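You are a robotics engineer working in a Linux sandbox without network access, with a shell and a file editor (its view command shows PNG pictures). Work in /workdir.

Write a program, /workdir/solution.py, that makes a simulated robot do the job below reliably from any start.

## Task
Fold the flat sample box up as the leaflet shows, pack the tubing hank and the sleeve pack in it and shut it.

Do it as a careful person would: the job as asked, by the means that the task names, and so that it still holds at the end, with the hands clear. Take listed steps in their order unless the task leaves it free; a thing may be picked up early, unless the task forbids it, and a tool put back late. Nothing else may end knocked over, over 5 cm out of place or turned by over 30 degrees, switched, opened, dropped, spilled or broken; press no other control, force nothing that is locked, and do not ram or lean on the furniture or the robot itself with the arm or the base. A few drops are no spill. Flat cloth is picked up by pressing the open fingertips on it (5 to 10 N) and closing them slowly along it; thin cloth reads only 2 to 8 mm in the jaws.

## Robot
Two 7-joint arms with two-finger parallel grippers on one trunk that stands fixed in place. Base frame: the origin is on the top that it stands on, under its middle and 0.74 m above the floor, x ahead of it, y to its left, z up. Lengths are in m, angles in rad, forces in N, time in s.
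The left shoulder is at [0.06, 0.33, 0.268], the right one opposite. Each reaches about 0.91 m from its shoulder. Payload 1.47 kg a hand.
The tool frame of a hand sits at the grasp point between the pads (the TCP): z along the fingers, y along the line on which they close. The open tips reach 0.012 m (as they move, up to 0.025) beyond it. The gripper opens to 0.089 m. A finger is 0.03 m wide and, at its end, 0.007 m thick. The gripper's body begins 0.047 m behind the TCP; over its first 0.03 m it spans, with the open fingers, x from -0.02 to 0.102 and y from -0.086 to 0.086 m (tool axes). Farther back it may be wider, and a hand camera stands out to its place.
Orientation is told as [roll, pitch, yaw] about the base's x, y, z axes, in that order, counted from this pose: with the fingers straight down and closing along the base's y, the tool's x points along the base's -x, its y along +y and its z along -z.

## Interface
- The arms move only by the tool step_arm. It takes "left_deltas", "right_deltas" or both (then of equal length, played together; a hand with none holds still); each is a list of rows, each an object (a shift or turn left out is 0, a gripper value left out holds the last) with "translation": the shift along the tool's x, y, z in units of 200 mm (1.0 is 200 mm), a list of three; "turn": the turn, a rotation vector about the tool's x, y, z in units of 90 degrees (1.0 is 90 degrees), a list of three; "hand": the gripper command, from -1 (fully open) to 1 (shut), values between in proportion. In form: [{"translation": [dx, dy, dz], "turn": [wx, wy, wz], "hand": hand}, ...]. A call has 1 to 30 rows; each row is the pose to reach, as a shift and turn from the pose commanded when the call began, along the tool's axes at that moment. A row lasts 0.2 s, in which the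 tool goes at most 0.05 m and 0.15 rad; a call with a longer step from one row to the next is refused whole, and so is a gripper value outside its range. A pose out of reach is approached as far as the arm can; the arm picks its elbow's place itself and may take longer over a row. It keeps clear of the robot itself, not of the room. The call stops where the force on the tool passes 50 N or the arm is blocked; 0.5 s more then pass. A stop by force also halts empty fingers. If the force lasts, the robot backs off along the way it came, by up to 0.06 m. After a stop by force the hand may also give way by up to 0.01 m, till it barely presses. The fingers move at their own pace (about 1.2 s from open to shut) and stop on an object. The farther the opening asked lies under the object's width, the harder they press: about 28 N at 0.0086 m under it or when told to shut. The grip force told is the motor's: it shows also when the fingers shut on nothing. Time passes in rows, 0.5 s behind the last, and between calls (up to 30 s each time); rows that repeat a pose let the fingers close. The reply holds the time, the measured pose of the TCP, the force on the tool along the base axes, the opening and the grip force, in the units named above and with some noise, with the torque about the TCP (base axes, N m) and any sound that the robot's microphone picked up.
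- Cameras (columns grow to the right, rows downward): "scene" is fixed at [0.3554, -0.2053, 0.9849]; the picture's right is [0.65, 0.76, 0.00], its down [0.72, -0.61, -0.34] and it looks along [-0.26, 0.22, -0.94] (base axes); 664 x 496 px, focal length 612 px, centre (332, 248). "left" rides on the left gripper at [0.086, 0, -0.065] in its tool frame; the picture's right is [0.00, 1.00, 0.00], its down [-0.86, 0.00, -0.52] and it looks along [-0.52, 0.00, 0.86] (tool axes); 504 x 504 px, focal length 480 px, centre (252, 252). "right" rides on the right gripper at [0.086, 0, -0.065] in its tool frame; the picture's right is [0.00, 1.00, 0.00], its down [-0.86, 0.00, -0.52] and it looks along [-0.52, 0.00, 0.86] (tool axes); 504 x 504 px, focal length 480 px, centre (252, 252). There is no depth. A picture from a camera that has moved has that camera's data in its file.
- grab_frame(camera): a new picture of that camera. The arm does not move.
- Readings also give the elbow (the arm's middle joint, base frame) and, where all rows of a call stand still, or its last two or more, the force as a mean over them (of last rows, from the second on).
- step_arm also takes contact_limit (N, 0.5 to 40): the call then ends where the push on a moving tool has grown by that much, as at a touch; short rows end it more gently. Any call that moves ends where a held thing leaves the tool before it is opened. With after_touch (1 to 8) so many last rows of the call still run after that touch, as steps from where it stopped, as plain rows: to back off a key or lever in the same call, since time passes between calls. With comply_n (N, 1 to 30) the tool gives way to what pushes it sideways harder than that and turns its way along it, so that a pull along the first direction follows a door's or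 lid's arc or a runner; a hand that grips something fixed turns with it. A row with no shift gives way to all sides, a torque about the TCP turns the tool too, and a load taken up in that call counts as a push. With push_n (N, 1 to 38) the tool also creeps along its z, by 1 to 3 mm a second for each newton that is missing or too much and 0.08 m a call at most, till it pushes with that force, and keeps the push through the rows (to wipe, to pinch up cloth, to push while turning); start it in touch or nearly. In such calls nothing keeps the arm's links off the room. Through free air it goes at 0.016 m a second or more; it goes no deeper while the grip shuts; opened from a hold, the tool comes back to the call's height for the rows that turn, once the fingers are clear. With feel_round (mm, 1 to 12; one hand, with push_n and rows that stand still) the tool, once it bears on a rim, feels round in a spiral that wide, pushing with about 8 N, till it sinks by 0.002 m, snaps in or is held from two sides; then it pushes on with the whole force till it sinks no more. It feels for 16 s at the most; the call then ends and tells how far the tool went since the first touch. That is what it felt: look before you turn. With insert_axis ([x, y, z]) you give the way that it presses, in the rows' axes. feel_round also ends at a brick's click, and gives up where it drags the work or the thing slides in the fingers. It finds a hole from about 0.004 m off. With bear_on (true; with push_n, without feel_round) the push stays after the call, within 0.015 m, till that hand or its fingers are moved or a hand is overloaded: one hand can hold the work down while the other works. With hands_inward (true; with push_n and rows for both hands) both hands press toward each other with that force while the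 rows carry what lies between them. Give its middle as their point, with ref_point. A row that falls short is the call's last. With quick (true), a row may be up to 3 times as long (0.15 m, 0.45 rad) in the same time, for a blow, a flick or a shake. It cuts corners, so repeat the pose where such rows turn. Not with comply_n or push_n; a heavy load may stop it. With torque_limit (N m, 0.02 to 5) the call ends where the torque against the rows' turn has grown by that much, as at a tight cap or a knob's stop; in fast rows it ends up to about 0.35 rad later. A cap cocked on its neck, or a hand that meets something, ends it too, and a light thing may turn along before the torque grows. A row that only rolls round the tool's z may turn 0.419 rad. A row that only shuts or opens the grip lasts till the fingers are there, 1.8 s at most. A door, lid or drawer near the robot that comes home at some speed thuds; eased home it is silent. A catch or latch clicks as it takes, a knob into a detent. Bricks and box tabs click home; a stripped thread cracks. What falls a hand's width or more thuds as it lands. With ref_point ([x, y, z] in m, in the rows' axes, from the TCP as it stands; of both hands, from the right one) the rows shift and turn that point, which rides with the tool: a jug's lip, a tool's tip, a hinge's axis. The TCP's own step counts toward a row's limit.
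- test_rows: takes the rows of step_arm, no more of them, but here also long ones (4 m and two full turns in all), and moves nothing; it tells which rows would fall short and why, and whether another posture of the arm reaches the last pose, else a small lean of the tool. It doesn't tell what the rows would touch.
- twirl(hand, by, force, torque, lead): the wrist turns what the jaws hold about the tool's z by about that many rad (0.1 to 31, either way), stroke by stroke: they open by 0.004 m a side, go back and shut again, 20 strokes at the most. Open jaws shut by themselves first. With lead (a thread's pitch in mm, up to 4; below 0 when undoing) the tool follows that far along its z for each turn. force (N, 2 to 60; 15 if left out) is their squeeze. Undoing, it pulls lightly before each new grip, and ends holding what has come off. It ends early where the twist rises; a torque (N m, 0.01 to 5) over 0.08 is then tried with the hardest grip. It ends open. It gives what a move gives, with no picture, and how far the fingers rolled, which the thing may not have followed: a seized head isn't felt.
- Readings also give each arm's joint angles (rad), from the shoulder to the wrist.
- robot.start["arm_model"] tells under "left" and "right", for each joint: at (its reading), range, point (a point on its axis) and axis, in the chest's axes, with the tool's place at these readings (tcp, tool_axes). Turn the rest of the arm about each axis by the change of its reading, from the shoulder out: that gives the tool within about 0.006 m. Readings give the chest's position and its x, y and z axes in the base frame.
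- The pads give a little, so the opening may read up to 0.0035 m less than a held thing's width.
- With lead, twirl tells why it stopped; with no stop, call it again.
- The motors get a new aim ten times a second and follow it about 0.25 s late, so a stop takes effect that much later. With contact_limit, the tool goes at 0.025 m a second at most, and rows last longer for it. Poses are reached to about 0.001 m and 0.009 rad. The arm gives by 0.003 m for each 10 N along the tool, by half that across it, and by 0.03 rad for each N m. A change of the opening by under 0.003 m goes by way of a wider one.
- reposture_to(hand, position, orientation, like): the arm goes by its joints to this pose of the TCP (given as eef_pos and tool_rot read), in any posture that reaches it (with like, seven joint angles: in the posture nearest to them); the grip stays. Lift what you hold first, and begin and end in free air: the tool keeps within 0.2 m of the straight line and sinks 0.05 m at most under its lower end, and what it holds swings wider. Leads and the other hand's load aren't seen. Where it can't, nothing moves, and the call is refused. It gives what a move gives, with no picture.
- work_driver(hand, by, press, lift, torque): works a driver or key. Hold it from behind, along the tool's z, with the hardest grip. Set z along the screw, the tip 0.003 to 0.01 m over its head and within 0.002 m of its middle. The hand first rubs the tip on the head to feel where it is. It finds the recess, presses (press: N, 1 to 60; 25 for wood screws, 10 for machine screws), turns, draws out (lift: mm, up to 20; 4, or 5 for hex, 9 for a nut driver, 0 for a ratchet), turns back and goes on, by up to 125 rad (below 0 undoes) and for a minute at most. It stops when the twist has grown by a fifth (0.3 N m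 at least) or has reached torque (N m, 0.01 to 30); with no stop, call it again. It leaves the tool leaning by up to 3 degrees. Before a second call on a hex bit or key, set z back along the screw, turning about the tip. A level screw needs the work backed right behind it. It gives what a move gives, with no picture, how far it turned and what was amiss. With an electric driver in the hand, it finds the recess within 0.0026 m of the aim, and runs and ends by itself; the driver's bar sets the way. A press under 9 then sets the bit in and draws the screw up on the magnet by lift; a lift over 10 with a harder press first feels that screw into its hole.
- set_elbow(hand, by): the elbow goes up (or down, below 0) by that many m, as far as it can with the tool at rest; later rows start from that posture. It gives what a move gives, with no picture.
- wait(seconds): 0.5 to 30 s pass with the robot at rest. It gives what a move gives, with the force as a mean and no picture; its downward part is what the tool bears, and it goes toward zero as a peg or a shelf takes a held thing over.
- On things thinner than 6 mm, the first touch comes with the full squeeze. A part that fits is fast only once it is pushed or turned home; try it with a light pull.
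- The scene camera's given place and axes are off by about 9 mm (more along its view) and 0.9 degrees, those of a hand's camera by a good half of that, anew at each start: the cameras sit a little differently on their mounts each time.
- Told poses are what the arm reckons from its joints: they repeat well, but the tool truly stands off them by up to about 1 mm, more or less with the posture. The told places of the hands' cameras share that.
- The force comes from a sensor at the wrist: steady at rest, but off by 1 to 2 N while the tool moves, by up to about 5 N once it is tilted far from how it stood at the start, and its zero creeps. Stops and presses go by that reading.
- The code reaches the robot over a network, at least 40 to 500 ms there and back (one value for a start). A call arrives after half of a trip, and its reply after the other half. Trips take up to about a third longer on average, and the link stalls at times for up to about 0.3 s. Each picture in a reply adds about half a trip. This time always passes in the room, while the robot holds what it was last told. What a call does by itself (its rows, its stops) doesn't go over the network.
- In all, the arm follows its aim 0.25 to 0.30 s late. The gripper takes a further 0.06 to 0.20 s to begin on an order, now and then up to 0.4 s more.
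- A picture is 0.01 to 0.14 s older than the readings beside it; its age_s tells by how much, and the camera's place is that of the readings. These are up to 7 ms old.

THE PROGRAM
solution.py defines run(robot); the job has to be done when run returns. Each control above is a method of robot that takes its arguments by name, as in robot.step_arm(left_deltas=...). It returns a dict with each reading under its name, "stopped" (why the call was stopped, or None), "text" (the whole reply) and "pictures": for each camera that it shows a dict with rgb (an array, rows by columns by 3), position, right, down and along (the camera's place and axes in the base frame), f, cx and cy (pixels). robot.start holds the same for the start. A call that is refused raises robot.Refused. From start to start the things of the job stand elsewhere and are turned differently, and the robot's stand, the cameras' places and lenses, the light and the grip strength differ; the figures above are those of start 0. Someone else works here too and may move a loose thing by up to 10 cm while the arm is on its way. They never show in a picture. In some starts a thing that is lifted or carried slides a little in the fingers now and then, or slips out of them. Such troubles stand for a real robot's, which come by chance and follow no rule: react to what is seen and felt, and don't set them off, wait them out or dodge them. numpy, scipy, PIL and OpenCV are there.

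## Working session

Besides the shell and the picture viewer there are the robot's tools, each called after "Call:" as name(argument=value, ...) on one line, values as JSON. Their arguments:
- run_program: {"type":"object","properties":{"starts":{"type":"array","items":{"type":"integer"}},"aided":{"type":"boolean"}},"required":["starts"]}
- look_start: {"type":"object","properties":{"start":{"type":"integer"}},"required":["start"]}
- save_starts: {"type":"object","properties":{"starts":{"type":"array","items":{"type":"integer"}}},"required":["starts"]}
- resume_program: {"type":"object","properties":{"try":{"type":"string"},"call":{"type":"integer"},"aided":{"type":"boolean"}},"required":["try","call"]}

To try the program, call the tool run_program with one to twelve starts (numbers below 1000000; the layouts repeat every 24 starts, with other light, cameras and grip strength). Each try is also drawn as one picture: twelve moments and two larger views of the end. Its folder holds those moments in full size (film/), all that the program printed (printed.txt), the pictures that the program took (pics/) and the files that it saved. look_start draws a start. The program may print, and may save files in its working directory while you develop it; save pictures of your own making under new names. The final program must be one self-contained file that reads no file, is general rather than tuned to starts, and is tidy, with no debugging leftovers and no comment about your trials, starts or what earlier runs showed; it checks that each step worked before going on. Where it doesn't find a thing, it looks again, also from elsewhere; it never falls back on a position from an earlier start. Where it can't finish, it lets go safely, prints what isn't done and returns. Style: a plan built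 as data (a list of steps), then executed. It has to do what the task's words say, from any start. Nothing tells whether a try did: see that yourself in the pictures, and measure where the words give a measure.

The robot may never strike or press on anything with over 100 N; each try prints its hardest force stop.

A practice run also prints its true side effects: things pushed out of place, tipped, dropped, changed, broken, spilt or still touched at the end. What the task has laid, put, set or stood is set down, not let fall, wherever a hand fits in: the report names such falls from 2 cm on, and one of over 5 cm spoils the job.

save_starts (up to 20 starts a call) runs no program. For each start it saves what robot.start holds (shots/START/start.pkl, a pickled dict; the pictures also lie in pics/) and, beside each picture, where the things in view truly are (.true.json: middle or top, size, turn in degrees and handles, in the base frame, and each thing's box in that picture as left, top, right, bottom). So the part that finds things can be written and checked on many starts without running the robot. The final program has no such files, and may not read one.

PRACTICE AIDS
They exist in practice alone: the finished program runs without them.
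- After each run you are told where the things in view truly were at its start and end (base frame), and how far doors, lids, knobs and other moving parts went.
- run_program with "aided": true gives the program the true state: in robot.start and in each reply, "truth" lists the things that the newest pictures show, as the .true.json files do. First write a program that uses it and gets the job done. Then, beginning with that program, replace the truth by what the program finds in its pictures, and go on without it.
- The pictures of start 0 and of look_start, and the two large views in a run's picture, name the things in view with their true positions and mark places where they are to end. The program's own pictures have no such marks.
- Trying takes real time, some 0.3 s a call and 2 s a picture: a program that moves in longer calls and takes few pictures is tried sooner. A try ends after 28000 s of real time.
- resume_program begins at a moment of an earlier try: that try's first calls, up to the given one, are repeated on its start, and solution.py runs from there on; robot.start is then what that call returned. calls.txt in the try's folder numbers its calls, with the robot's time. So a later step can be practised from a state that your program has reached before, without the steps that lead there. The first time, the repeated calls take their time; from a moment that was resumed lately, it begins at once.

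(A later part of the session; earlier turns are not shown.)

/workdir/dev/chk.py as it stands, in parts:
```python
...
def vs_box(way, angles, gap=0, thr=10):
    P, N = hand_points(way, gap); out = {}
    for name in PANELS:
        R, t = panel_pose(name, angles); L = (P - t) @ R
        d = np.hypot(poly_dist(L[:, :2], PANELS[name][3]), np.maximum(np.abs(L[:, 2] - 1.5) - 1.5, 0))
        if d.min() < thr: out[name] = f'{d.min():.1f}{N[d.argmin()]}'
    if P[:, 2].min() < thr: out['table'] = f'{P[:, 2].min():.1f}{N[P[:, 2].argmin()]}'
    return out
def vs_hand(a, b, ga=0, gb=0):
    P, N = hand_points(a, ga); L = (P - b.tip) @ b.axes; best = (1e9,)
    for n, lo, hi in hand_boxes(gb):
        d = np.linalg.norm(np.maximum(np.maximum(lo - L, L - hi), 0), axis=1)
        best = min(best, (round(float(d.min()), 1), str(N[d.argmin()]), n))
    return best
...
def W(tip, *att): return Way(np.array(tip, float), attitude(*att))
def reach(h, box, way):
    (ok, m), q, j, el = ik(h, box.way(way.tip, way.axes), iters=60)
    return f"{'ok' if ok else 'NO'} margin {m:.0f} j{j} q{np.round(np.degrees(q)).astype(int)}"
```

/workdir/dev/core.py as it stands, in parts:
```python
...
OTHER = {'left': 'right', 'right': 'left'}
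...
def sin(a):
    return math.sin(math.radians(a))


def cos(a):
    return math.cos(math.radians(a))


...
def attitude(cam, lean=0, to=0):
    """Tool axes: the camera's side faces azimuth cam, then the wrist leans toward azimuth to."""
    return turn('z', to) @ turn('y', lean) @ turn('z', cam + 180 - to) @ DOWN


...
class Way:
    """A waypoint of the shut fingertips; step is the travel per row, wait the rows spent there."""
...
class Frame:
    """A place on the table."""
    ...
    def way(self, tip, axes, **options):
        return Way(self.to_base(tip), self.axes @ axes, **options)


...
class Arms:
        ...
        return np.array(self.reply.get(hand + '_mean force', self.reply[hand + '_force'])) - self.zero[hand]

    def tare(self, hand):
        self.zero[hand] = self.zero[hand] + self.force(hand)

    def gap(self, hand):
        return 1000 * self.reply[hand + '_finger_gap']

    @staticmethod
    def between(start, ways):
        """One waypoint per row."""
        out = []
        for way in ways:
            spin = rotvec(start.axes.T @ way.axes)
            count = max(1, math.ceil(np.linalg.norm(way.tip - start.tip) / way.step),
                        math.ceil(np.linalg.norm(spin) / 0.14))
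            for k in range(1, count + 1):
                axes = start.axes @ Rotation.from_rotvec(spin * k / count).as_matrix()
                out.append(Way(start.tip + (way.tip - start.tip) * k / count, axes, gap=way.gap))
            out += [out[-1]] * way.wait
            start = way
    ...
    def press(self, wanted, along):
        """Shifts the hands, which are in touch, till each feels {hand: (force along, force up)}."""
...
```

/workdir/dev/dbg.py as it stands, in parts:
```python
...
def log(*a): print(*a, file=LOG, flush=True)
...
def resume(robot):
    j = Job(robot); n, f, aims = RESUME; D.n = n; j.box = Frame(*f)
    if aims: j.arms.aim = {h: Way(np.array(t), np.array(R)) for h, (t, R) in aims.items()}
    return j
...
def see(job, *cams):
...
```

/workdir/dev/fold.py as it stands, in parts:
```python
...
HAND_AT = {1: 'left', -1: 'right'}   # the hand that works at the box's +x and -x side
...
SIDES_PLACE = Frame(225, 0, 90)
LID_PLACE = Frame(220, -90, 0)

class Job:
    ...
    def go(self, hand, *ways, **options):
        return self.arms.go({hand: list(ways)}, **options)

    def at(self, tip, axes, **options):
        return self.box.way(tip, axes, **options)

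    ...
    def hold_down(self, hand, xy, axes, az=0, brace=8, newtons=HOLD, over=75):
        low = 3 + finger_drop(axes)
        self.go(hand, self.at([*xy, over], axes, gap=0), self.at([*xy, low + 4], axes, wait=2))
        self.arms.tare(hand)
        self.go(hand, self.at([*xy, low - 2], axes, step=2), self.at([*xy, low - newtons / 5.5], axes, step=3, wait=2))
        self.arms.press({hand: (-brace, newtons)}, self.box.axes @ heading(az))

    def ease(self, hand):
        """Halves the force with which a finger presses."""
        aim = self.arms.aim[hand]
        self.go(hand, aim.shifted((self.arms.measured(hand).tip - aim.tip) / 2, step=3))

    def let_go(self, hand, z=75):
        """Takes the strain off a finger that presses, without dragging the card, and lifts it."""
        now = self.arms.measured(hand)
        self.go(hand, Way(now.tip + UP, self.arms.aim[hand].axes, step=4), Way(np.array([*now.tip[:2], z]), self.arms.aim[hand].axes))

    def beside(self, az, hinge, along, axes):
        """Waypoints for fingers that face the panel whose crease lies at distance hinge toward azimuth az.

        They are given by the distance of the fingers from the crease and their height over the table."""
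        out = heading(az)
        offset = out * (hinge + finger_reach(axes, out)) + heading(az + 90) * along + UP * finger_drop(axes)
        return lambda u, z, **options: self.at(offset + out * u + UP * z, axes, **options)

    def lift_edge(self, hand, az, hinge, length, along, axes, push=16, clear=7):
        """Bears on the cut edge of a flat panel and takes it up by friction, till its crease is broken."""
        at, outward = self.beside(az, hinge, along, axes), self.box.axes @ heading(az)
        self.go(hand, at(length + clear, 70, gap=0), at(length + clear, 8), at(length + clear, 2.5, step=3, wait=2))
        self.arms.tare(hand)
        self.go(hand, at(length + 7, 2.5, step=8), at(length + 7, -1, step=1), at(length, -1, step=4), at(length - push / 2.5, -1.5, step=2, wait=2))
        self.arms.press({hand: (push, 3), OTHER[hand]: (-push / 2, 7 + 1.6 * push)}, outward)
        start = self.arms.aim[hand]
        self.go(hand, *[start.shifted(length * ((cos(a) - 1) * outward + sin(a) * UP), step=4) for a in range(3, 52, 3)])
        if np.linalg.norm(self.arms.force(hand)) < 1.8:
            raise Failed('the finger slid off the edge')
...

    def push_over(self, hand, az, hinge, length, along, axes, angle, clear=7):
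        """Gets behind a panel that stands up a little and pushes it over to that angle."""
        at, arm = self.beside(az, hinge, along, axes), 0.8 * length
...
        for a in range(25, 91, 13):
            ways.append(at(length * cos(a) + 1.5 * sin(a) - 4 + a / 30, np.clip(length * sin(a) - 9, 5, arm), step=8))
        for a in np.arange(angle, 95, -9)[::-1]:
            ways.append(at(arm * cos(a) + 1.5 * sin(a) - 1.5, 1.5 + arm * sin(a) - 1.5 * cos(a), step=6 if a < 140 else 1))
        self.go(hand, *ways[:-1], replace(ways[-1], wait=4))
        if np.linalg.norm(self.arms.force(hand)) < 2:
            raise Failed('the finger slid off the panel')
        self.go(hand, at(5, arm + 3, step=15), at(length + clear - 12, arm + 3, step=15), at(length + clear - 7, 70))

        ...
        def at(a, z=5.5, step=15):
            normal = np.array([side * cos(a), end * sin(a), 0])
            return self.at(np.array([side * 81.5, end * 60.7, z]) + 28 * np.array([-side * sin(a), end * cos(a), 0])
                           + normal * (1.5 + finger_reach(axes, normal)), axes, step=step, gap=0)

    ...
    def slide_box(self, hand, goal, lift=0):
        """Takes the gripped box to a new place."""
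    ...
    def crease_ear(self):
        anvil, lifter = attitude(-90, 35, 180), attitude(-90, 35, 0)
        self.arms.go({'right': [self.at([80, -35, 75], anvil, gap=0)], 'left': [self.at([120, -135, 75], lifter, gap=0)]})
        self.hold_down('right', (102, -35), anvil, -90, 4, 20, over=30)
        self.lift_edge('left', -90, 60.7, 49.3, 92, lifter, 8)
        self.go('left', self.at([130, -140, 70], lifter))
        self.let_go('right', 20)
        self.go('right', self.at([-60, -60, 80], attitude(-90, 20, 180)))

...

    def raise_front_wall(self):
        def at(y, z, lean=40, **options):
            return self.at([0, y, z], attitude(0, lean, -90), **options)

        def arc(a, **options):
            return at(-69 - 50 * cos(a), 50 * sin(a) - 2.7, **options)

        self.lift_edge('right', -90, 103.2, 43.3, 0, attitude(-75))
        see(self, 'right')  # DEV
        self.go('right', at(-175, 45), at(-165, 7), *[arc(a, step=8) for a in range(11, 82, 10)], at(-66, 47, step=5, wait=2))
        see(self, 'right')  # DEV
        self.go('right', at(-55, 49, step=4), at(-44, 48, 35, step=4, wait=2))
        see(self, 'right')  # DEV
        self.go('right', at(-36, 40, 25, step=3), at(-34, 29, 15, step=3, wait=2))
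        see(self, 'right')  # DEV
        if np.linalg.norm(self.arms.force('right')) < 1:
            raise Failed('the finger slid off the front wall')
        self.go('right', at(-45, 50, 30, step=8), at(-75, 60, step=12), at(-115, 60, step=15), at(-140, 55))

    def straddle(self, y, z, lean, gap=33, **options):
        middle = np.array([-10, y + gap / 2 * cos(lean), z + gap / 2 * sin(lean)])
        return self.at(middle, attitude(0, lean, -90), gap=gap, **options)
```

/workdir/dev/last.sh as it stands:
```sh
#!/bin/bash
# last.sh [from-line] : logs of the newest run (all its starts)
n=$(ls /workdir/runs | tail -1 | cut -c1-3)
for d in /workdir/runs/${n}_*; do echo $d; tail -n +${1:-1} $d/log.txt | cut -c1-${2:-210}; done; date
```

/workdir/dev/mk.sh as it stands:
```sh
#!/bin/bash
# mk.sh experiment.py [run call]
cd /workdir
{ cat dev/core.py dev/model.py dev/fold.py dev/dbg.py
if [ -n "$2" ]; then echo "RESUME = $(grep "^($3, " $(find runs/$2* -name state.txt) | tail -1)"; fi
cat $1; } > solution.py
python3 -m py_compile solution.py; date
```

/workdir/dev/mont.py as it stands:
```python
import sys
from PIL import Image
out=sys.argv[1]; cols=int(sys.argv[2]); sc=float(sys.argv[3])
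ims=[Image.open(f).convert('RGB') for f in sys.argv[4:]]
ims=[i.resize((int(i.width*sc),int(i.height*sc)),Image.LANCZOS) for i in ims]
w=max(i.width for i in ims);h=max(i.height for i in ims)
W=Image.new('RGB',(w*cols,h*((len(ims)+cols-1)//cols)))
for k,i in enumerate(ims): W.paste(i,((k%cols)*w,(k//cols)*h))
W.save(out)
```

Call:
resume_program(try="runs/054_start3", call=95, aided=true)

```text
start 3: the program ran to its end; ended at 260 s after 20 calls; force stops 0; side effects: flat box is still touched; flat box inner is still touched; picture: runs/055_start3/film.png
truly, at the start (base frame, m): flat sample box middle [0.197, -0.048, 0.002], turned 94.0 degrees; tubing hank middle [0.203, -0.279, 0.009], turned -18.0 degrees; flat sample box inside top [0.195, -0.048, 0.003], turned 94.0 degrees; sleeve pack middle [0.032, 0.187, 0.013], turned 43.0 degrees; flat sample box right front ear middle [0.276, 0.058, 0.002], turned to -0.0 degrees (shut 90.0, open 0.0); flat sample box inner wall middle [0.326, -0.04, 0.002], turned to 0.0 degrees (shut 90.0, open 0.0); flat sample box wall top middle [0.304, -0.041, 0.002], turned to -0.0 degrees (shut 90.0, open 0.0); flat sample box front wall middle [0.281, -0.043, 0.002], turned to -0.0 degrees (shut 90.0, open 0.0); flat sample box right side middle [0.191, 0.053, 0.002], turned to 0.0 degrees (shut 90.0, open 0.0); flat sample box left front ear middle [0.288, -0.144, 0.002], turned to -0.0 degrees (shut 90.0, open 0.0); flat sample box right back ear middle [0.108, 0.047, 0.002], turned to 0.0 degrees (shut 90.0, open 0.0); flat sample box left side middle [0.203, -0.149, 0.002], turned to 0.0 degrees (shut 90.0, open 0.0); flat sample box back wall middle [0.113, -0.053, 0.002], turned to -0.0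 degrees (shut 90.0, open 0.0); flat sample box left back ear middle [0.121, -0.154, 0.002], turned to 0.0 degrees (shut 90.0, open 0.0)
truly, at the end (base frame, m): flat sample box middle [0.277, -0.001, 0.001], turned 90.0 degrees; tubing hank middle [0.203, -0.279, 0.009], turned -18.0 degrees; flat sample box inside top [0.275, -0.001, 0.003], turned 90.0 degrees; sleeve pack middle [0.032, 0.187, 0.013], turned 43.0 degrees; flat sample box wall top middle [0.339, -0.001, 0.041], turned to 91.8 degrees (shut 90.0, open 0.0); flat sample box inner wall middle [0.323, -0.001, 0.027], turned to 46.2 degrees (shut 90.0, open 0.0); flat sample box front wall middle [0.342, -0.001, 0.021], turned to 87.2 degrees (shut 90.0, open 0.0); flat sample box right back ear middle [0.212, 0.058, 0.021], turned to 78.5 degrees (shut 90.0, open 0.0); flat sample box left front ear middle [0.338, -0.058, 0.021], turned to 89.3 degrees (shut 90.0, open 0.0); flat sample box back wall middle [0.193, -0.001, 0.001], turned to 0.3 degrees (shut 90.0, open 0.0); flat sample box right side middle [0.277, 0.081, 0.021], turned to 89.9 degrees (shut 90.0, open 0.0); flat sample box left back ear middle [0.212, -0.061, 0.021], turned to 78.8 degrees (shut 90.0, open 0.0); flat sample box left side middle [0.277, -0.083, 0.021], turned to 90.0 degrees (shut 90.0, open 0.0); flat sample box lid middle [0.115, -0.001, 0.002], turned to -0.0 degrees (shut 90.0, open 0.0); flat sample box left lid wing middle [0.113, -0.093, 0.002], turned to 0.0 degrees (shut 90.0, open 0.0); flat sample box lid flap middle [0.041, -0.002, 0.002], turned to -0.0 degrees (shut 90.0, open 0.0)
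truly, parts that move: flat sample box right front ear turns from 90 (shut) to 0 (open) degrees: -0 at the start, -0 to 89.5 on the way, 89.5 at the end; flat sample box inner wall turns from 90 (shut) to 0 (open) degrees: 0 at the start, 0 to 61.9 on the way, 46.2 at the end; flat sample box wall top turns from 90 (shut) to 0 (open) degrees: -0 at the start, -0 to 98.2 on the way, 91.8 at the end; flat sample box front wall turns from 90 (shut) to 0 (open) degrees: -0 at the start, -0 to 89.3 on the way, 87.2 at the end; flat sample box right side turns from 90 (shut) to 0 (open) degrees: 0 at the start, 0 to 90.2 on the way, 89.9 at the end; flat sample box left front ear turns from 90 (shut) to 0 (open) degrees: -0 at the start, -0 to 92.6 on the way, 89.3 at the end; flat sample box right back ear turns from 90 (shut) to 0 (open) degrees: 0 at the start, 0 to 78.5 on the way, 78.5 at the end; flat sample box left side turns from 90 (shut) to 0 (open) degrees: 0 at the start, 0 to 90.2 on the way, 90 at the end
```

```bash
cd /workdir; sh dev/last.sh 1 200 | sed 's/LBE.*RW=0//'
```

```text
/workdir/runs/055_start3
#96 232s | r [0.5 -83.8 31.7] e[0.5 -1.2 1.7] F[-0.1 -3.5 2.2] g0.0
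#97 SEE BW=0 FLAP=0 FW=84 IW=2 LBE=79 LFE=89 LID=0 LS=88 LW=0 RBE=78 RS=87 WT=58 box=([-1.0, 1.0, 1.0], -1, 0)
#98 234s | r [0.6 -140.1 60.2] e[0.6 0.5 0.2] F[0.2 -0.1 0. ] g0.0
#99 SEE BW=0 FLAP=0 FW=42 IW=2 LBE=79 LFE=89 LID=0 LS=88 LW=0 RBE=78 RS=87 WT=58 box=([-1.0, 1.0, 1.0], -1, 0)
#100 242s | r [-9.4 -59.1 39.3] e[0.6 -1.6 0.8] F[1.3 -3.7 0.2] g33.5
#101 SEE BW=0 FLAP=0 FW=81 IW=2 LBE=79 LFE=89 LID=0 LS=88 LW=0 RBE=78 RS=87 WT=68 box=([0.0, 0.0, 1.0], 0, 0)
#102 244s | r [-9.2 -51.9 29.1] e[0.8 0.3 1.1] F[-0.1 -1.6 2.7] g33.3
#103 SEE BW=0 FLAP=0 FW=89 IW=6 LBE=79 LFE=93 LID=0 LS=89 LW=0 RBE=78 RS=89 WT=93 box=([0.0, 0.0, 1.0], 0, 0)
#104 247s | r [-8.7 -53.5 20.6] e[1.3 -0. 3.4] F[0.9 -1.4 6.7] g26.7
#105 SEE BW=0 FLAP=0 FW=88 IW=35 LBE=79 LFE=90 LID=0 LS=90 LW=0 RBE=78 RS=90 WT=98 box=([0.0, 0.0, 1.0], 0, 0)
#106 250s | r [-9.1 -53.8 17.6] e[0.9 2.7 0.6] F[1.5 2.4 3.8] g26.7
#107 SEE BW=0 FLAP=0 FW=88 IW=45 LBE=79 LFE=89 LID=0 LS=90 LW=0 RBE=78 RS=90 WT=98 box=([0.0, 0.0, 1.0], 0, 0)
#108 252s | r [-9.3 -57.4 17. ] e[0.7 3.1 0. ] F[0.7 3.4 2.8] g19.5
#109 SEE BW=0 FLAP=0 FW=88 IW=59 LBE=79 LFE=89 LID=0 LS=90 LW=0 RBE=78 RS=90 WT=98 box=([0.0, -1.0, 1.0], 0, 0)
#110 254s | r [-9.2 -57.8 17. ] e[0.8 2.7 0. ] F[0.3 3.1 3.1] g19.2
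#111 SEE BW=0 FLAP=0 FW=88 IW=61 LBE=79 LFE=89 LID=0 LS=90 LW=0 RBE=78 RS=90 WT=96 box=([0.0, -1.0, 1.0], 0, 0)
#112 256s | r [-9.1 -58. 17.1] e[0.9 2.5 0.1] F[0.4 2.7 3.3] g19.2
#113 SEE BW=0 FLAP=0 FW=88 IW=62 LBE=79 LFE=89 LID=0 LS=90 LW=0 RBE=78 RS=90 WT=96 box=([0.0, -1.0, 1.0], 0, 0)
#114 260s | r [-9.3 -58. 17.5] e[0.7 2.5 0.5] F[-0.3 0.5 1.3] g40.0
#115 SEE BW=0 FLAP=0 FW=87 IW=46 LBE=79 LFE=89 LID=0 LS=90 LW=0 RBE=78 RS=90 WT=92 box=([0.0, -1.0, 1.0], 0, 0)
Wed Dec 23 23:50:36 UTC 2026
```

```bash
cd /workdir
cat > dev/x13.py <<'E'
def run(robot):
    j = resume(robot); a = j.arms; A = attitude; S = j.straddle
    j.go('right', S(-69, 5.5, 0, 25, step=2, wait=2)); see(j, 'right')
    for g in (14, 7, 0):
        j.go('right', j.at([-10, -59.5, 5.5], A(0), gap=g, step=3, wait=4)); log(a.reply['right_grip_force']); see(j, 'right')
    j.go('right', j.at([-10, -60.5, 8.5], A(0), gap=0, step=1, wait=4)); see(j, 'right')
    j.go('right', j.at([-10, -60.5, 8.5], A(0), gap=40, step=3, wait=4)); see(j, 'right')
E
sh dev/mk.sh dev/x13.py 055 107
```

```text
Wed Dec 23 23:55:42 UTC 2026
```

Call:
resume_program(try="runs/055_start3", call=107, aided=true)

```text
start 3: the program ran to its end; ended at 268 s after 14 calls; force stops 0; side effects: flat box is still touched; picture: runs/056_start3/film.png
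truly, at the start (base frame, m): flat sample box middle [0.197, -0.048, 0.002], turned 94.0 degrees; tubing hank middle [0.203, -0.279, 0.009], turned -18.0 degrees; flat sample box inside top [0.195, -0.048, 0.003], turned 94.0 degrees; sleeve pack middle [0.032, 0.187, 0.013], turned 43.0 degrees; flat sample box right front ear middle [0.276, 0.058, 0.002], turned to -0.0 degrees (shut 90.0, open 0.0); flat sample box inner wall middle [0.326, -0.04, 0.002], turned to 0.0 degrees (shut 90.0, open 0.0); flat sample box wall top middle [0.304, -0.041, 0.002], turned to -0.0 degrees (shut 90.0, open 0.0); flat sample box front wall middle [0.281, -0.043, 0.002], turned to -0.0 degrees (shut 90.0, open 0.0); flat sample box right side middle [0.191, 0.053, 0.002], turned to 0.0 degrees (shut 90.0, open 0.0); flat sample box left front ear middle [0.288, -0.144, 0.002], turned to -0.0 degrees (shut 90.0, open 0.0); flat sample box right back ear middle [0.108, 0.047, 0.002], turned to 0.0 degrees (shut 90.0, open 0.0); flat sample box left side middle [0.203, -0.149, 0.002], turned to 0.0 degrees (shut 90.0, open 0.0); flat sample box back wall middle [0.113, -0.053, 0.002], turned to -0.0 degrees (shut 90.0, open 0.0); flat sample box left back ear middle [0.121, -0.154, 0.002], turned to 0.0 degrees (shut 90.0, open 0.0)
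truly, at the end (base frame, m): flat sample box middle [0.278, -0.002, 0.001], turned 90.0 degrees; tubing hank middle [0.203, -0.279, 0.009], turned -18.0 degrees; flat sample box inside top [0.277, -0.002, 0.003], turned 90.0 degrees; sleeve pack middle [0.032, 0.187, 0.013], turned 43.0 degrees; flat sample box inner wall middle [0.336, -0.003, 0.023], turned to 99.8 degrees (shut 90.0, open 0.0); flat sample box front wall middle [0.343, -0.003, 0.021], turned to 89.3 degrees (shut 90.0, open 0.0); flat sample box wall top middle [0.339, -0.003, 0.041], turned to 79.0 degrees (shut 90.0, open 0.0); flat sample box right back ear middle [0.214, 0.059, 0.021], turned to 78.4 degrees (shut 90.0, open 0.0); flat sample box left front ear middle [0.339, -0.06, 0.022], turned to 89.5 degrees (shut 90.0, open 0.0); flat sample box back wall middle [0.195, -0.002, 0.002], turned to 0.4 degrees (shut 90.0, open 0.0); flat sample box right side middle [0.279, 0.08, 0.021], turned to 88.2 degrees (shut 90.0, open 0.0); flat sample box left back ear middle [0.213, -0.062, 0.021], turned to 78.8 degrees (shut 90.0, open 0.0); flat sample box left side middle [0.278, -0.084, 0.021], turned to 88.2 degrees (shut 90.0, open 0.0); flat sample box lid middle [0.116, -0.001, 0.002], turned to 0.0 degrees (shut 90.0, open 0.0); flat sample box left lid wing middle [0.113, -0.092, 0.002], turned to 0.0 degrees (shut 90.0, open 0.0); flat sample box lid flap middle [0.042, -0.001, 0.003], turned to -0.0 degrees (shut 90.0, open 0.0)
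truly, parts that move: flat sample box right front ear turns from 90 (shut) to 0 (open) degrees: -0 at the start, -0 to 92.9 on the way, 89.5 at the end; flat sample box inner wall turns from 90 (shut) to 0 (open) degrees: 0 at the start, 0 to 108.1 on the way, 99.8 at the end; flat sample box wall top turns from 90 (shut) to 0 (open) degrees: -0 at the start, -0 to 98.2 on the way, 79 at the end; flat sample box front wall turns from 90 (shut) to 0 (open) degrees: -0 at the start, -0 to 90.1 on the way, 89.3 at the end; flat sample box right side turns from 90 (shut) to 0 (open) degrees: 0 at the start, 0 to 90.2 on the way, 88.2 at the end; flat sample box left front ear turns from 90 (shut) to 0 (open) degrees: -0 at the start, -0 to 92.6 on the way, 89.5 at the end; flat sample box right back ear turns from 90 (shut) to 0 (open) degrees: 0 at the start, 0 to 78.5 on the way, 78.4 at the end; flat sample box left side turns from 90 (shut) to 0 (open) degrees: 0 at the start, 0 to 90.2 on the way, 88.2 at the end
```

```bash
cd /workdir; sh dev/last.sh 1 200 | sed 's/LBE.*RW=0//'
```

```text
/workdir/runs/056_start3
#108 251s | r [-9.9 -53.8 15.4] e[0.1 2.7 9.9] F[0.1 0.4 0.1] g26.7 stopped in row 3 (right hand): the held thing left the tool; the commanded pose is now the measured one
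#109 252s | l [15.4 29.6 10.2] e[-2.5 1.1 10.2] F[2.1 0.1 3.1] g0.0 | r [-9. -56. 12.9] e[1. 0.5 7.4] F[0.3 1. 1.6] g26.5 stopped in row 3 (right hand): the held thing left the tool; the commanded pos
#110 254s | l [15.3 29.9 9.5] e[-2.6 1.5 9.5] F[2.9 5. 34.8] g0.0 | r [-9.7 -56.2 6.5] e[0.3 0.3 1. ] F[1.1 1.2 3.2] g26.0
#111 SEE BW=0 FW=88 IW=57 LBE=79 LFE=89 LID=0 LS=90 LW=0 RBE=78 RFE=89 RS=90 WT=98 box=([0.0, -2.0, 1.0], 0, 0)
#112 256s | r [-9.8 -58.5 6.6] e[0.2 1. 1.1] F[1.5 3.1 4.3] g21.3
18.5
#113 SEE BW=0 FW=88 IW=76 LBE=79 LFE=89 LID=0 LS=89 LW=0 RBE=78 RFE=89 RS=88 WT=86 box=([0.0, -3.0, 1.0], 0, 0)
#114 259s | r [-10. -60.7 6.6] e[0. -1.2 1.1] F[-0.4 0.1 3.5] g16.8
15.8
#115 SEE BW=0 FW=89 IW=95 LBE=79 LFE=90 LID=0 LS=88 LW=0 RBE=78 RFE=90 RS=88 WT=74 box=([0.0, -3.0, 1.0], 0, 0)
#116 261s | r [-10.3 -64. 6.5] e[-0.3 -4.5 1. ] F[0.2 -5.1 1.6] g9.2
19.2
#117 SEE BW=0 FW=90 IW=108 LBE=79 LFE=90 LID=0 LS=88 LW=0 RBE=78 RFE=90 RS=88 WT=72 box=([-1.0, -3.0, 1.0], 0, 0)
#118 264s | r [-11.1 -63.5 6.6] e[-1.1 -3. -1.9] F[1.3 -6.6 -6.2] g9.2
#119 SEE BW=0 FW=90 IW=107 LBE=79 LFE=90 LID=0 LS=88 LW=0 RBE=78 RFE=90 RS=88 WT=73 box=([-1.0, -2.0, 1.0], 0, 0)
#120 268s | r [-11.3 -63.5 6.6] e[-1.3 -3. -1.9] F[0.2 -0. -0.1] g40.5
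#121 SEE BW=0 FW=89 IW=100 LBE=79 LFE=90 LID=0 LS=88 LW=0 RBE=78 RFE=90 RS=88 WT=79 box=([-1.0, -2.0, 1.0], 0, 0)
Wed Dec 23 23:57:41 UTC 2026
```

```bash
cd /workdir
cat > dev/x13.py <<'E'
def run(robot):
    j = resume(robot); a = j.arms; A = attitude; S = j.straddle
    j.go('right', j.at([-10, -63.5, 60], A(0)), j.at([-10, -59, 60], A(0), gap=0, wait=3), j.at([-10, -59, 47, ], A(0), step=4, wait=2)); a.tare('right'); see(j, 'right')
    for z in (42, 40, 38, 36):
        j.go('right', j.at([-10, -59, z], A(0), step=1, wait=2)); see(j, 'right')
    log(a.reply['text'])
    j.go('right', j.at([-10, -59, 100], A(0), step=10, wait=2)); see(j, 'right')
    j.let_go('left', 100); j.go('left', j.at([200, 0, 150], A(0))); see(j, 'right', 'scene')
E
sh dev/mk.sh dev/x13.py 056 121
```

```text
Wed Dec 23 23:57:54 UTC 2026
```

Call:
resume_program(try="runs/056_start3", call=121, aided=true)

```text
start 3: the program ran to its end; ended at 288 s after 16 calls; force stops 0; side effects: none; picture: runs/057_start3/film.png
truly, at the start (base frame, m): flat sample box middle [0.197, -0.048, 0.002], turned 94.0 degrees; tubing hank middle [0.203, -0.279, 0.009], turned -18.0 degrees; flat sample box inside top [0.195, -0.048, 0.003], turned 94.0 degrees; sleeve pack middle [0.032, 0.187, 0.013], turned 43.0 degrees; flat sample box right front ear middle [0.276, 0.058, 0.002], turned to -0.0 degrees (shut 90.0, open 0.0); flat sample box inner wall middle [0.326, -0.04, 0.002], turned to 0.0 degrees (shut 90.0, open 0.0); flat sample box wall top middle [0.304, -0.041, 0.002], turned to -0.0 degrees (shut 90.0, open 0.0); flat sample box front wall middle [0.281, -0.043, 0.002], turned to -0.0 degrees (shut 90.0, open 0.0); flat sample box right side middle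 [0.191, 0.053, 0.002], turned to 0.0 degrees (shut 90.0, open 0.0); flat sample box left front ear middle [0.288, -0.144, 0.002], turned to -0.0 degrees (shut 90.0, open 0.0); flat sample box right back ear middle [0.108, 0.047, 0.002], turned to 0.0 degrees (shut 90.0, open 0.0); flat sample box left side middle [0.203, -0.149, 0.002], turned to 0.0 degrees (shut 90.0, open 0.0); flat sample box back wall middle [0.113, -0.053, 0.002], turned to -0.0 degrees (shut 90.0, open 0.0); flat sample box left back ear middle [0.121, -0.154, 0.002], turned to 0.0 degrees (shut 90.0, open 0.0)
truly, at the end (base frame, m): flat sample box middle [0.279, -0.002, 0.002], turned 90.0 degrees; tubing hank middle [0.203, -0.279, 0.009], turned -18.0 degrees; flat sample box inside top [0.277, -0.002, 0.003], turned 90.0 degrees; sleeve pack middle [0.032, 0.187, 0.013], turned 43.0 degrees; flat sample box wall top middle [0.34, -0.002, 0.041], turned to 86.4 degrees (shut 90.0, open 0.0); flat sample box inner wall middle [0.336, -0.002, 0.022], turned to 92.5 degrees (shut 90.0, open 0.0); flat sample box front wall middle [0.343, -0.002, 0.021], turned to 89.2 degrees (shut 90.0, open 0.0); flat sample box left side middle [0.278, -0.084, 0.021], turned to 88.7 degrees (shut 90.0, open 0.0); flat sample box right side middle [0.279, 0.08, 0.021], turned to 88.7 degrees (shut 90.0, open 0.0); flat sample box left back ear middle [0.213, -0.062, 0.021], turned to 78.8 degrees (shut 90.0, open 0.0); flat sample box right back ear middle [0.214, 0.058, 0.021], turned to 78.4 degrees (shut 90.0, open 0.0); flat sample box back wall middle [0.195, -0.002, 0.002], turned to -0.0 degrees (shut 90.0, open 0.0); flat sample box lid middle [0.117, -0.001, 0.002], turned to -0.0 degrees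 (shut 90.0, open 0.0); flat sample box right lid wing middle [0.114, 0.09, 0.002], turned to 0.0 degrees (shut 90.0, open 0.0); flat sample box left lid wing middle [0.114, -0.092, 0.002], turned to 0.0 degrees (shut 90.0, open 0.0); yellow probe sleeve middle [0.252, 0.449, 0.007], turned -90.0 degrees
truly, parts that move: flat sample box right front ear turns from 90 (shut) to 0 (open) degrees: -0 at the start, -0 to -0 on the way, -0 at the end; flat sample box inner wall turns from 90 (shut) to 0 (open) degrees: 0 at the start, 0 to 108.1 on the way, 92.5 at the end; flat sample box wall top turns from 90 (shut) to 0 (open) degrees: -0 at the start, -0 to 98.1 on the way, 86.4 at the end; flat sample box front wall turns from 90 (shut) to 0 (open) degrees: -0 at the start, -0 to 90.1 on the way, 89.2 at the end; flat sample box right side turns from 90 (shut) to 0 (open) degrees: 0 at the start, 0 to 90.2 on the way, 88.7 at the end; flat sample box left front ear turns from 90 (shut) to 0 (open) degrees: -0 at the start, -0 to -0 on the way, -0 at the end; flat sample box right back ear turns from 90 (shut) to 0 (open) degrees: 0 at the start, 0 to 78.5 on the way, 78.4 at the end; flat sample box left side turns from 90 (shut) to 0 (open) degrees: 0 at the start, 0 to 90.2 on the way, 88.7 at the end
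```

```bash
cd /workdir; sh dev/last.sh 1 200 | sed 's/LBE.*RW=0//'; ls runs/057*/pics | tail -6
```

```text
/workdir/runs/057_start3
#122 271s | r [-10.2 -59. 46.8] e[-0.2 -0. -0.2] F[0.3 0.1 0.1] g0.0
#123 SEE BW=0 FLAP=0 FW=89 IW=99 LBE=79 LID=0 LS=88 LW=0 RBE=78 RS=88 WT=80 box=([-1.0, -2.0, 1.0], 0, 0)
#124 274s | r [-10.3 -59.4 42.9] e[-0.3 -0.4 0.9] F[-1. 0.5 2.5] g0.0 heard: click, click
#125 SEE BW=0 FLAP=0 FW=89 IW=98 LBE=79 LID=0 LS=88 LW=0 RBE=78 RS=88 WT=81 box=([-1.0, -2.0, 1.0], 0, 0)
#126 276s | r [-10.1 -59.5 42.7] e[-0.1 -0.5 2.7] F[-2.9 0.5 7.8] g0.0
#127 SEE BW=0 FLAP=0 FW=89 IW=98 LBE=79 LID=0 LS=88 LW=0 RBE=78 RS=88 WT=81 box=([-1.0, -3.0, 1.0], 0, 0)
#128 278s | r [-9.9 -59.7 42.5] e[0.1 -0.7 4.5] F[-5.6 1.8 13.9] g0.0
#129 SEE BW=0 FLAP=0 FW=89 IW=98 LBE=79 LID=0 LS=88 LW=0 RBE=78 RS=88 WT=81 box=([-1.0, -3.0, 1.0], 0, 0)
#130 280s | r [-9.5 -59.9 41.9] e[0.5 -0.9 5.9] F[-7.9 2.7 19.2] g0.0
#131 SEE BW=0 FLAP=0 FW=89 IW=93 LBE=79 LID=0 LS=89 LW=0 RBE=78 RS=89 WT=86 box=([-1.0, -3.0, 1.0], 0, 0)
time: 279.6
left_eef_pos: [0.2379, 0.0221, 0.0306]
left_tool_rot: [0.044, -0.529, -0.864]
left_force: [-3.7, 2.0, 34.1]
left_mean force: [-3.71, 1.9, 34.03]
left_wrist_torque: [-0.16, 0.21, -0.11]
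left_finger_gap: 0.0
left_grip_force: 17.0
left_joint angles: [-0.485, -0.485, 1.918, 2.663, 2.419, 0.133, 1.45]
left_elbow: [-0.0519, 0.215, 0.5191]
right_eef_pos: [0.3358, -0.0104, 0.0664]
right_tool_rot: [0.004, -0.004, -1.569]
right_force: [-2.5, -7.4, 18.9]
right_mean force: [-2.74, -7.58, 19.31]
right_wrist_torque: [-0.1, -0.01, 0.0]
right_finger_gap: 0.0
right_grip_force: 16.3
right_joint angles: [-0.408, 0.429, 1.257, 2.379, -0.642, 0.73, -0.243]
right_elbow: [0.2051, -0.338, 0.528]
right joints allow a turn about the tool's z of: [3.665, -3.142]
chest position: [-0.0003, 0.0, 0.268]
chest axes: [[1.0, 0.0, 0.0005], [0.0, 1.0, 0.0], [-0.0005, 0.0, 1.0]]
#132 283s | r [-10.3 -58.8 100.2] e[-0.3 0.2 0.2] F[-0.3 0.1 0.1] g0.0
#133 SEE BW=0 FLAP=0 FW=89 IW=92 LBE=79 LID=0 LS=89 LW=0 RBE=78 RS=89 WT=86 box=([-1.0, -3.0, 1.0], 0, 0)
#134 285s | l [14.1 29.2 99.3] e[-0.4 0. -0.7] F[0.9 -0.6 -1. ] g0.0
#135 288s | l [199.8 -0.1 149.3] e[-0.2 -0.1 -0.7] F[0.2 0.1 -0.6] g0.0
#137 SEE BW=0 FLAP=0 FW=89 IW=92  WT=86 box=([-1.0, -3.0, 2.0], 0, 0)
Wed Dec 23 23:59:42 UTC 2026
171_right.json
171_right.png
174_right.json
174_right.png
175_scene.json
175_scene.png
```

```bash
cd /workdir
python3 dev/mont.py tmp/m.png 2 1 runs/057_start3/pics/175_scene.png runs/057_start3/pics/174_right.png; ls tmp | head -50
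```

```text
fit.py
lay.png
m.png
srch.py
t.py
```

View /workdir/tmp/m.png

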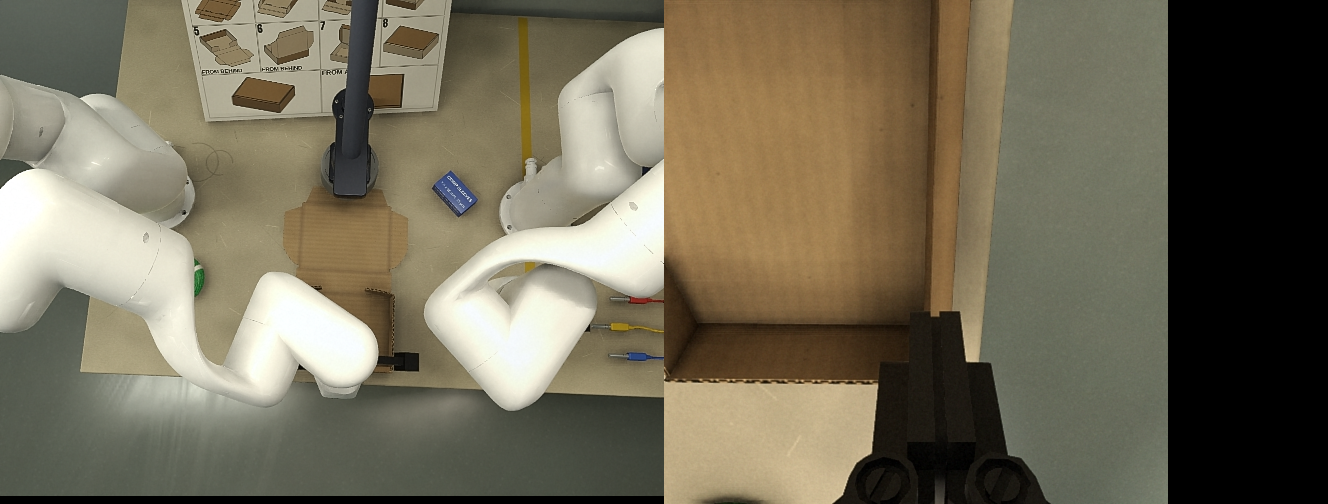

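```bash
cd /workdir
python3 - <<'E'
s=open('dev/fold.py').read()
a=s.index("    def raise_front_wall"); b=s.index("    def straddle")
s=s[:a]+'''    def raise_front_wall(self):
        axes = attitude(-75)
        self.lift_edge('right', -90, 103.2, 43.3, 0, axes)
        self.push_over('right', -90, 103.2, 43.3, 0, axes, 115)
        self.lift_edge('right', -90, 64, 40.7, 0, axes, clear=32)
        at = self.beside(-90, 64, 0, axes)
        self.go('right', at(2, 30, step=3, wait=2), at(50, 30, step=12), at(60, 60))

    def fold_wing(self, side):
        hand, az = HAND_AT[-side], 90 - 90 * side
        self.hold_down(OTHER[hand], (-side * 26, 172), attitude(az + 180, 28, az + 180), az)
        self.lift_edge(hand, az, 77, 30, side * 172, attitude(az + side * 15))
        self.ease(OTHER[hand])
        self.push_over(hand, az, 77, 30, side * 172, attitude(az + side * 15), 166)

    def fold_flap(self):
        self.hold_down('right', (25, 130), attitude(0, 28, -90), 90)
        self.lift_edge('left', 90, 221, 30.5, -25, attitude(75))
        self.ease('right')
        self.push_over('left', 90, 221, 30.5, -25, attitude(75), 172)

'''+s[b:]
# lift_edge ends in touch; push_over backs off first
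s=s.replace("""        self.go(hand, at(length * cos(50) + 4, length * sin(50) + 3, step=5), at(length + clear, length * sin(50) + 3, step=15))
""","")
s=s.replace("""        ways = [at(length + clear, 5, step=20), at(length - 2, 5, step=10)]""","""        ways = [*self.off_edge(at, length), at(length + 7, 5, step=20), at(length - 2, 5, step=10)]""")
s=s.replace("along, axes, angle, clear=7):","along, axes, angle):").replace("at(length + clear - 12, arm + 3, step=15), at(length + clear - 7, 70))","at(length - 5, arm + 3, step=15), at(length, 70))")
s=s.replace("    def push_over(","""    @staticmethod
    def off_edge(at, length):
        return at(length * cos(50) + 4, length * sin(50) + 3, step=5), at(length + 7, length * sin(50) + 3, step=15)

    def push_over(""")
s=s.replace("self.go('left', self.at([130, -140, 70], lifter))","self.go('left', *self.off_edge(self.beside(-90, 60.7, 92, lifter), 49.3), self.at([130, -140, 70], lifter))")
s=s.replace("LID_PLACE = Frame(220, -90, 0)","LID_PLACE = Frame(225, -60, 0)")
open('dev/fold.py','w').write(s)
E
cat > tmp/t.py <<'E'
exec(open('/workdir/dev/chk.py').read())
B=Frame(225,-60,0)
T={'front wall':90,'wall top':90,'inner wall':90,'right side':90,'left side':90,'right front ear':90,'left front ear':90,'right back ear':79,'left back ear':79,'right wing':90,'left wing':90}
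def wr(h,w):
    w=B.way(w.tip,w.axes); p=w.tip-271*w.axes[:,2]; return round(np.linalg.norm(p-[60,330 if h=='left' else -330,268])), round(np.hypot(*p[:2]))
for h,w in (('right',W([26,172,9],0,28,0)),('left',W([-130,172,0],165)),('left',W([-35,172,9],165)),('left',W([-26,172,9],180,28,180)),('right',W([130,172,0],15)),('right',W([25,130,6],0,28,-90)),('left',W([25,275,0],75))):
    print(h,w.tip,reach(h,B,w),wr(h,w),vs_box(w,T))
print(vs_hand(W([26,172,9],0,28,0),W([-68,172,9],165)), vs_hand(W([25,130,6],0,28,-90),W([25,212,9],75)))
E
python3 tmp/t.py
cat > dev/x14.py <<'E'
def run(robot):
    j = resume(robot); a = j.arms; A = attitude
    j.box = Frame(279, -2, 90)
    a.go({'left': [Way(np.array([300., 280, 160]), A(30))], 'right': [j.at([-10, -60.5, 70], A(0), gap=26)]})
    j.go('right', j.at([-10, -60.5, 14], A(0), step=10)); j.go('right', j.at([-10, -60.5, 14], A(0), gap=0))
    j.slide_box('right', Frame(285, -35, 55)); j.slide_box('right', LID_PLACE)
    j.go('right', j.at([-10, -60.5, 14], A(0), gap=26)); j.go('right', j.at([-10, -60.5, 80], A(0), step=15)); j.box = see(j, 'right')
    a.go({'left': [j.at([-10, 200, 120], A(90), gap=0), j.at([-120, 172, 80], A(165))], 'right': [j.at([60, 60, 80], A(0, 28, 0), gap=0)]})
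    j.fold_wing(-1); see(j, 'left')
    j.let_go('right', 60); j.go('right', j.at([25, 110, 75], A(0, 28, -90))); j.go('left', j.at([-70, 220, 80], A(130)), j.at([25, 275, 80], A(75)))
    j.fold_flap(); see(j, 'left')
    j.let_go('right', 75); a.go({'right': [j.at([130, 130, 80], A(15))], 'left': [j.at([-30, 230, 80], A(130, 14, 180)), j.at([-60, 180, 80], A(180, 28, 180))]})
    j.fold_wing(1); see(j, 'right')
    j.let_go('left', 75); see(j, 'left', 'scene')
E
sh dev/mk.sh dev/x14.py 057 137
```

```text
right [ 26. 172.   9.] ok margin 73 j4 q[ 65  32 -10 108  32  61  35] (545, 394) {'lid': '0.0pad', 'table': '1.7pad'}
left [-130.  172.    0.] ok margin 7 j4 q[  31  -38   71  174   64   41 -155] (221, 147) {'table': '0.0pad'}
left [-35. 172.   9.] ok margin 9 j4 q[  31  -18   36  172   25   25 -153] (254, 221) {'lid': '6.0pad', 'table': '9.0pad'}
left [-26. 172.   9.] ok margin 7 j4 q[ 56 -15  16 174 -65  25 -48] (219, 133) {'lid': '0.0pad', 'table': '1.7pad'}
right [130. 172.   0.] ok margin 70 j4 q[  8  45  54 111 -48  50  73] (531, 372) {'table': '0.0pad'}
right [ 25. 130.   6.] ok margin 41 j4 q[ 20  20  49 140 103  -3 -40] (333, 256) {'lid': '0.0pad', 'right back ear': '5.6knuckle', 'table': '2.9pad'}
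left [ 25. 275.   0.] ok margin 9 j4 q[-27 -61  83 172  78  63  57] (222, 330) {'flap': '6.8pad', 'table': '0.0pad'}
(28.5, 'blackbox', 'blackbox') (13.9, 'body', 'blackbox')
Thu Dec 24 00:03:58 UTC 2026
```

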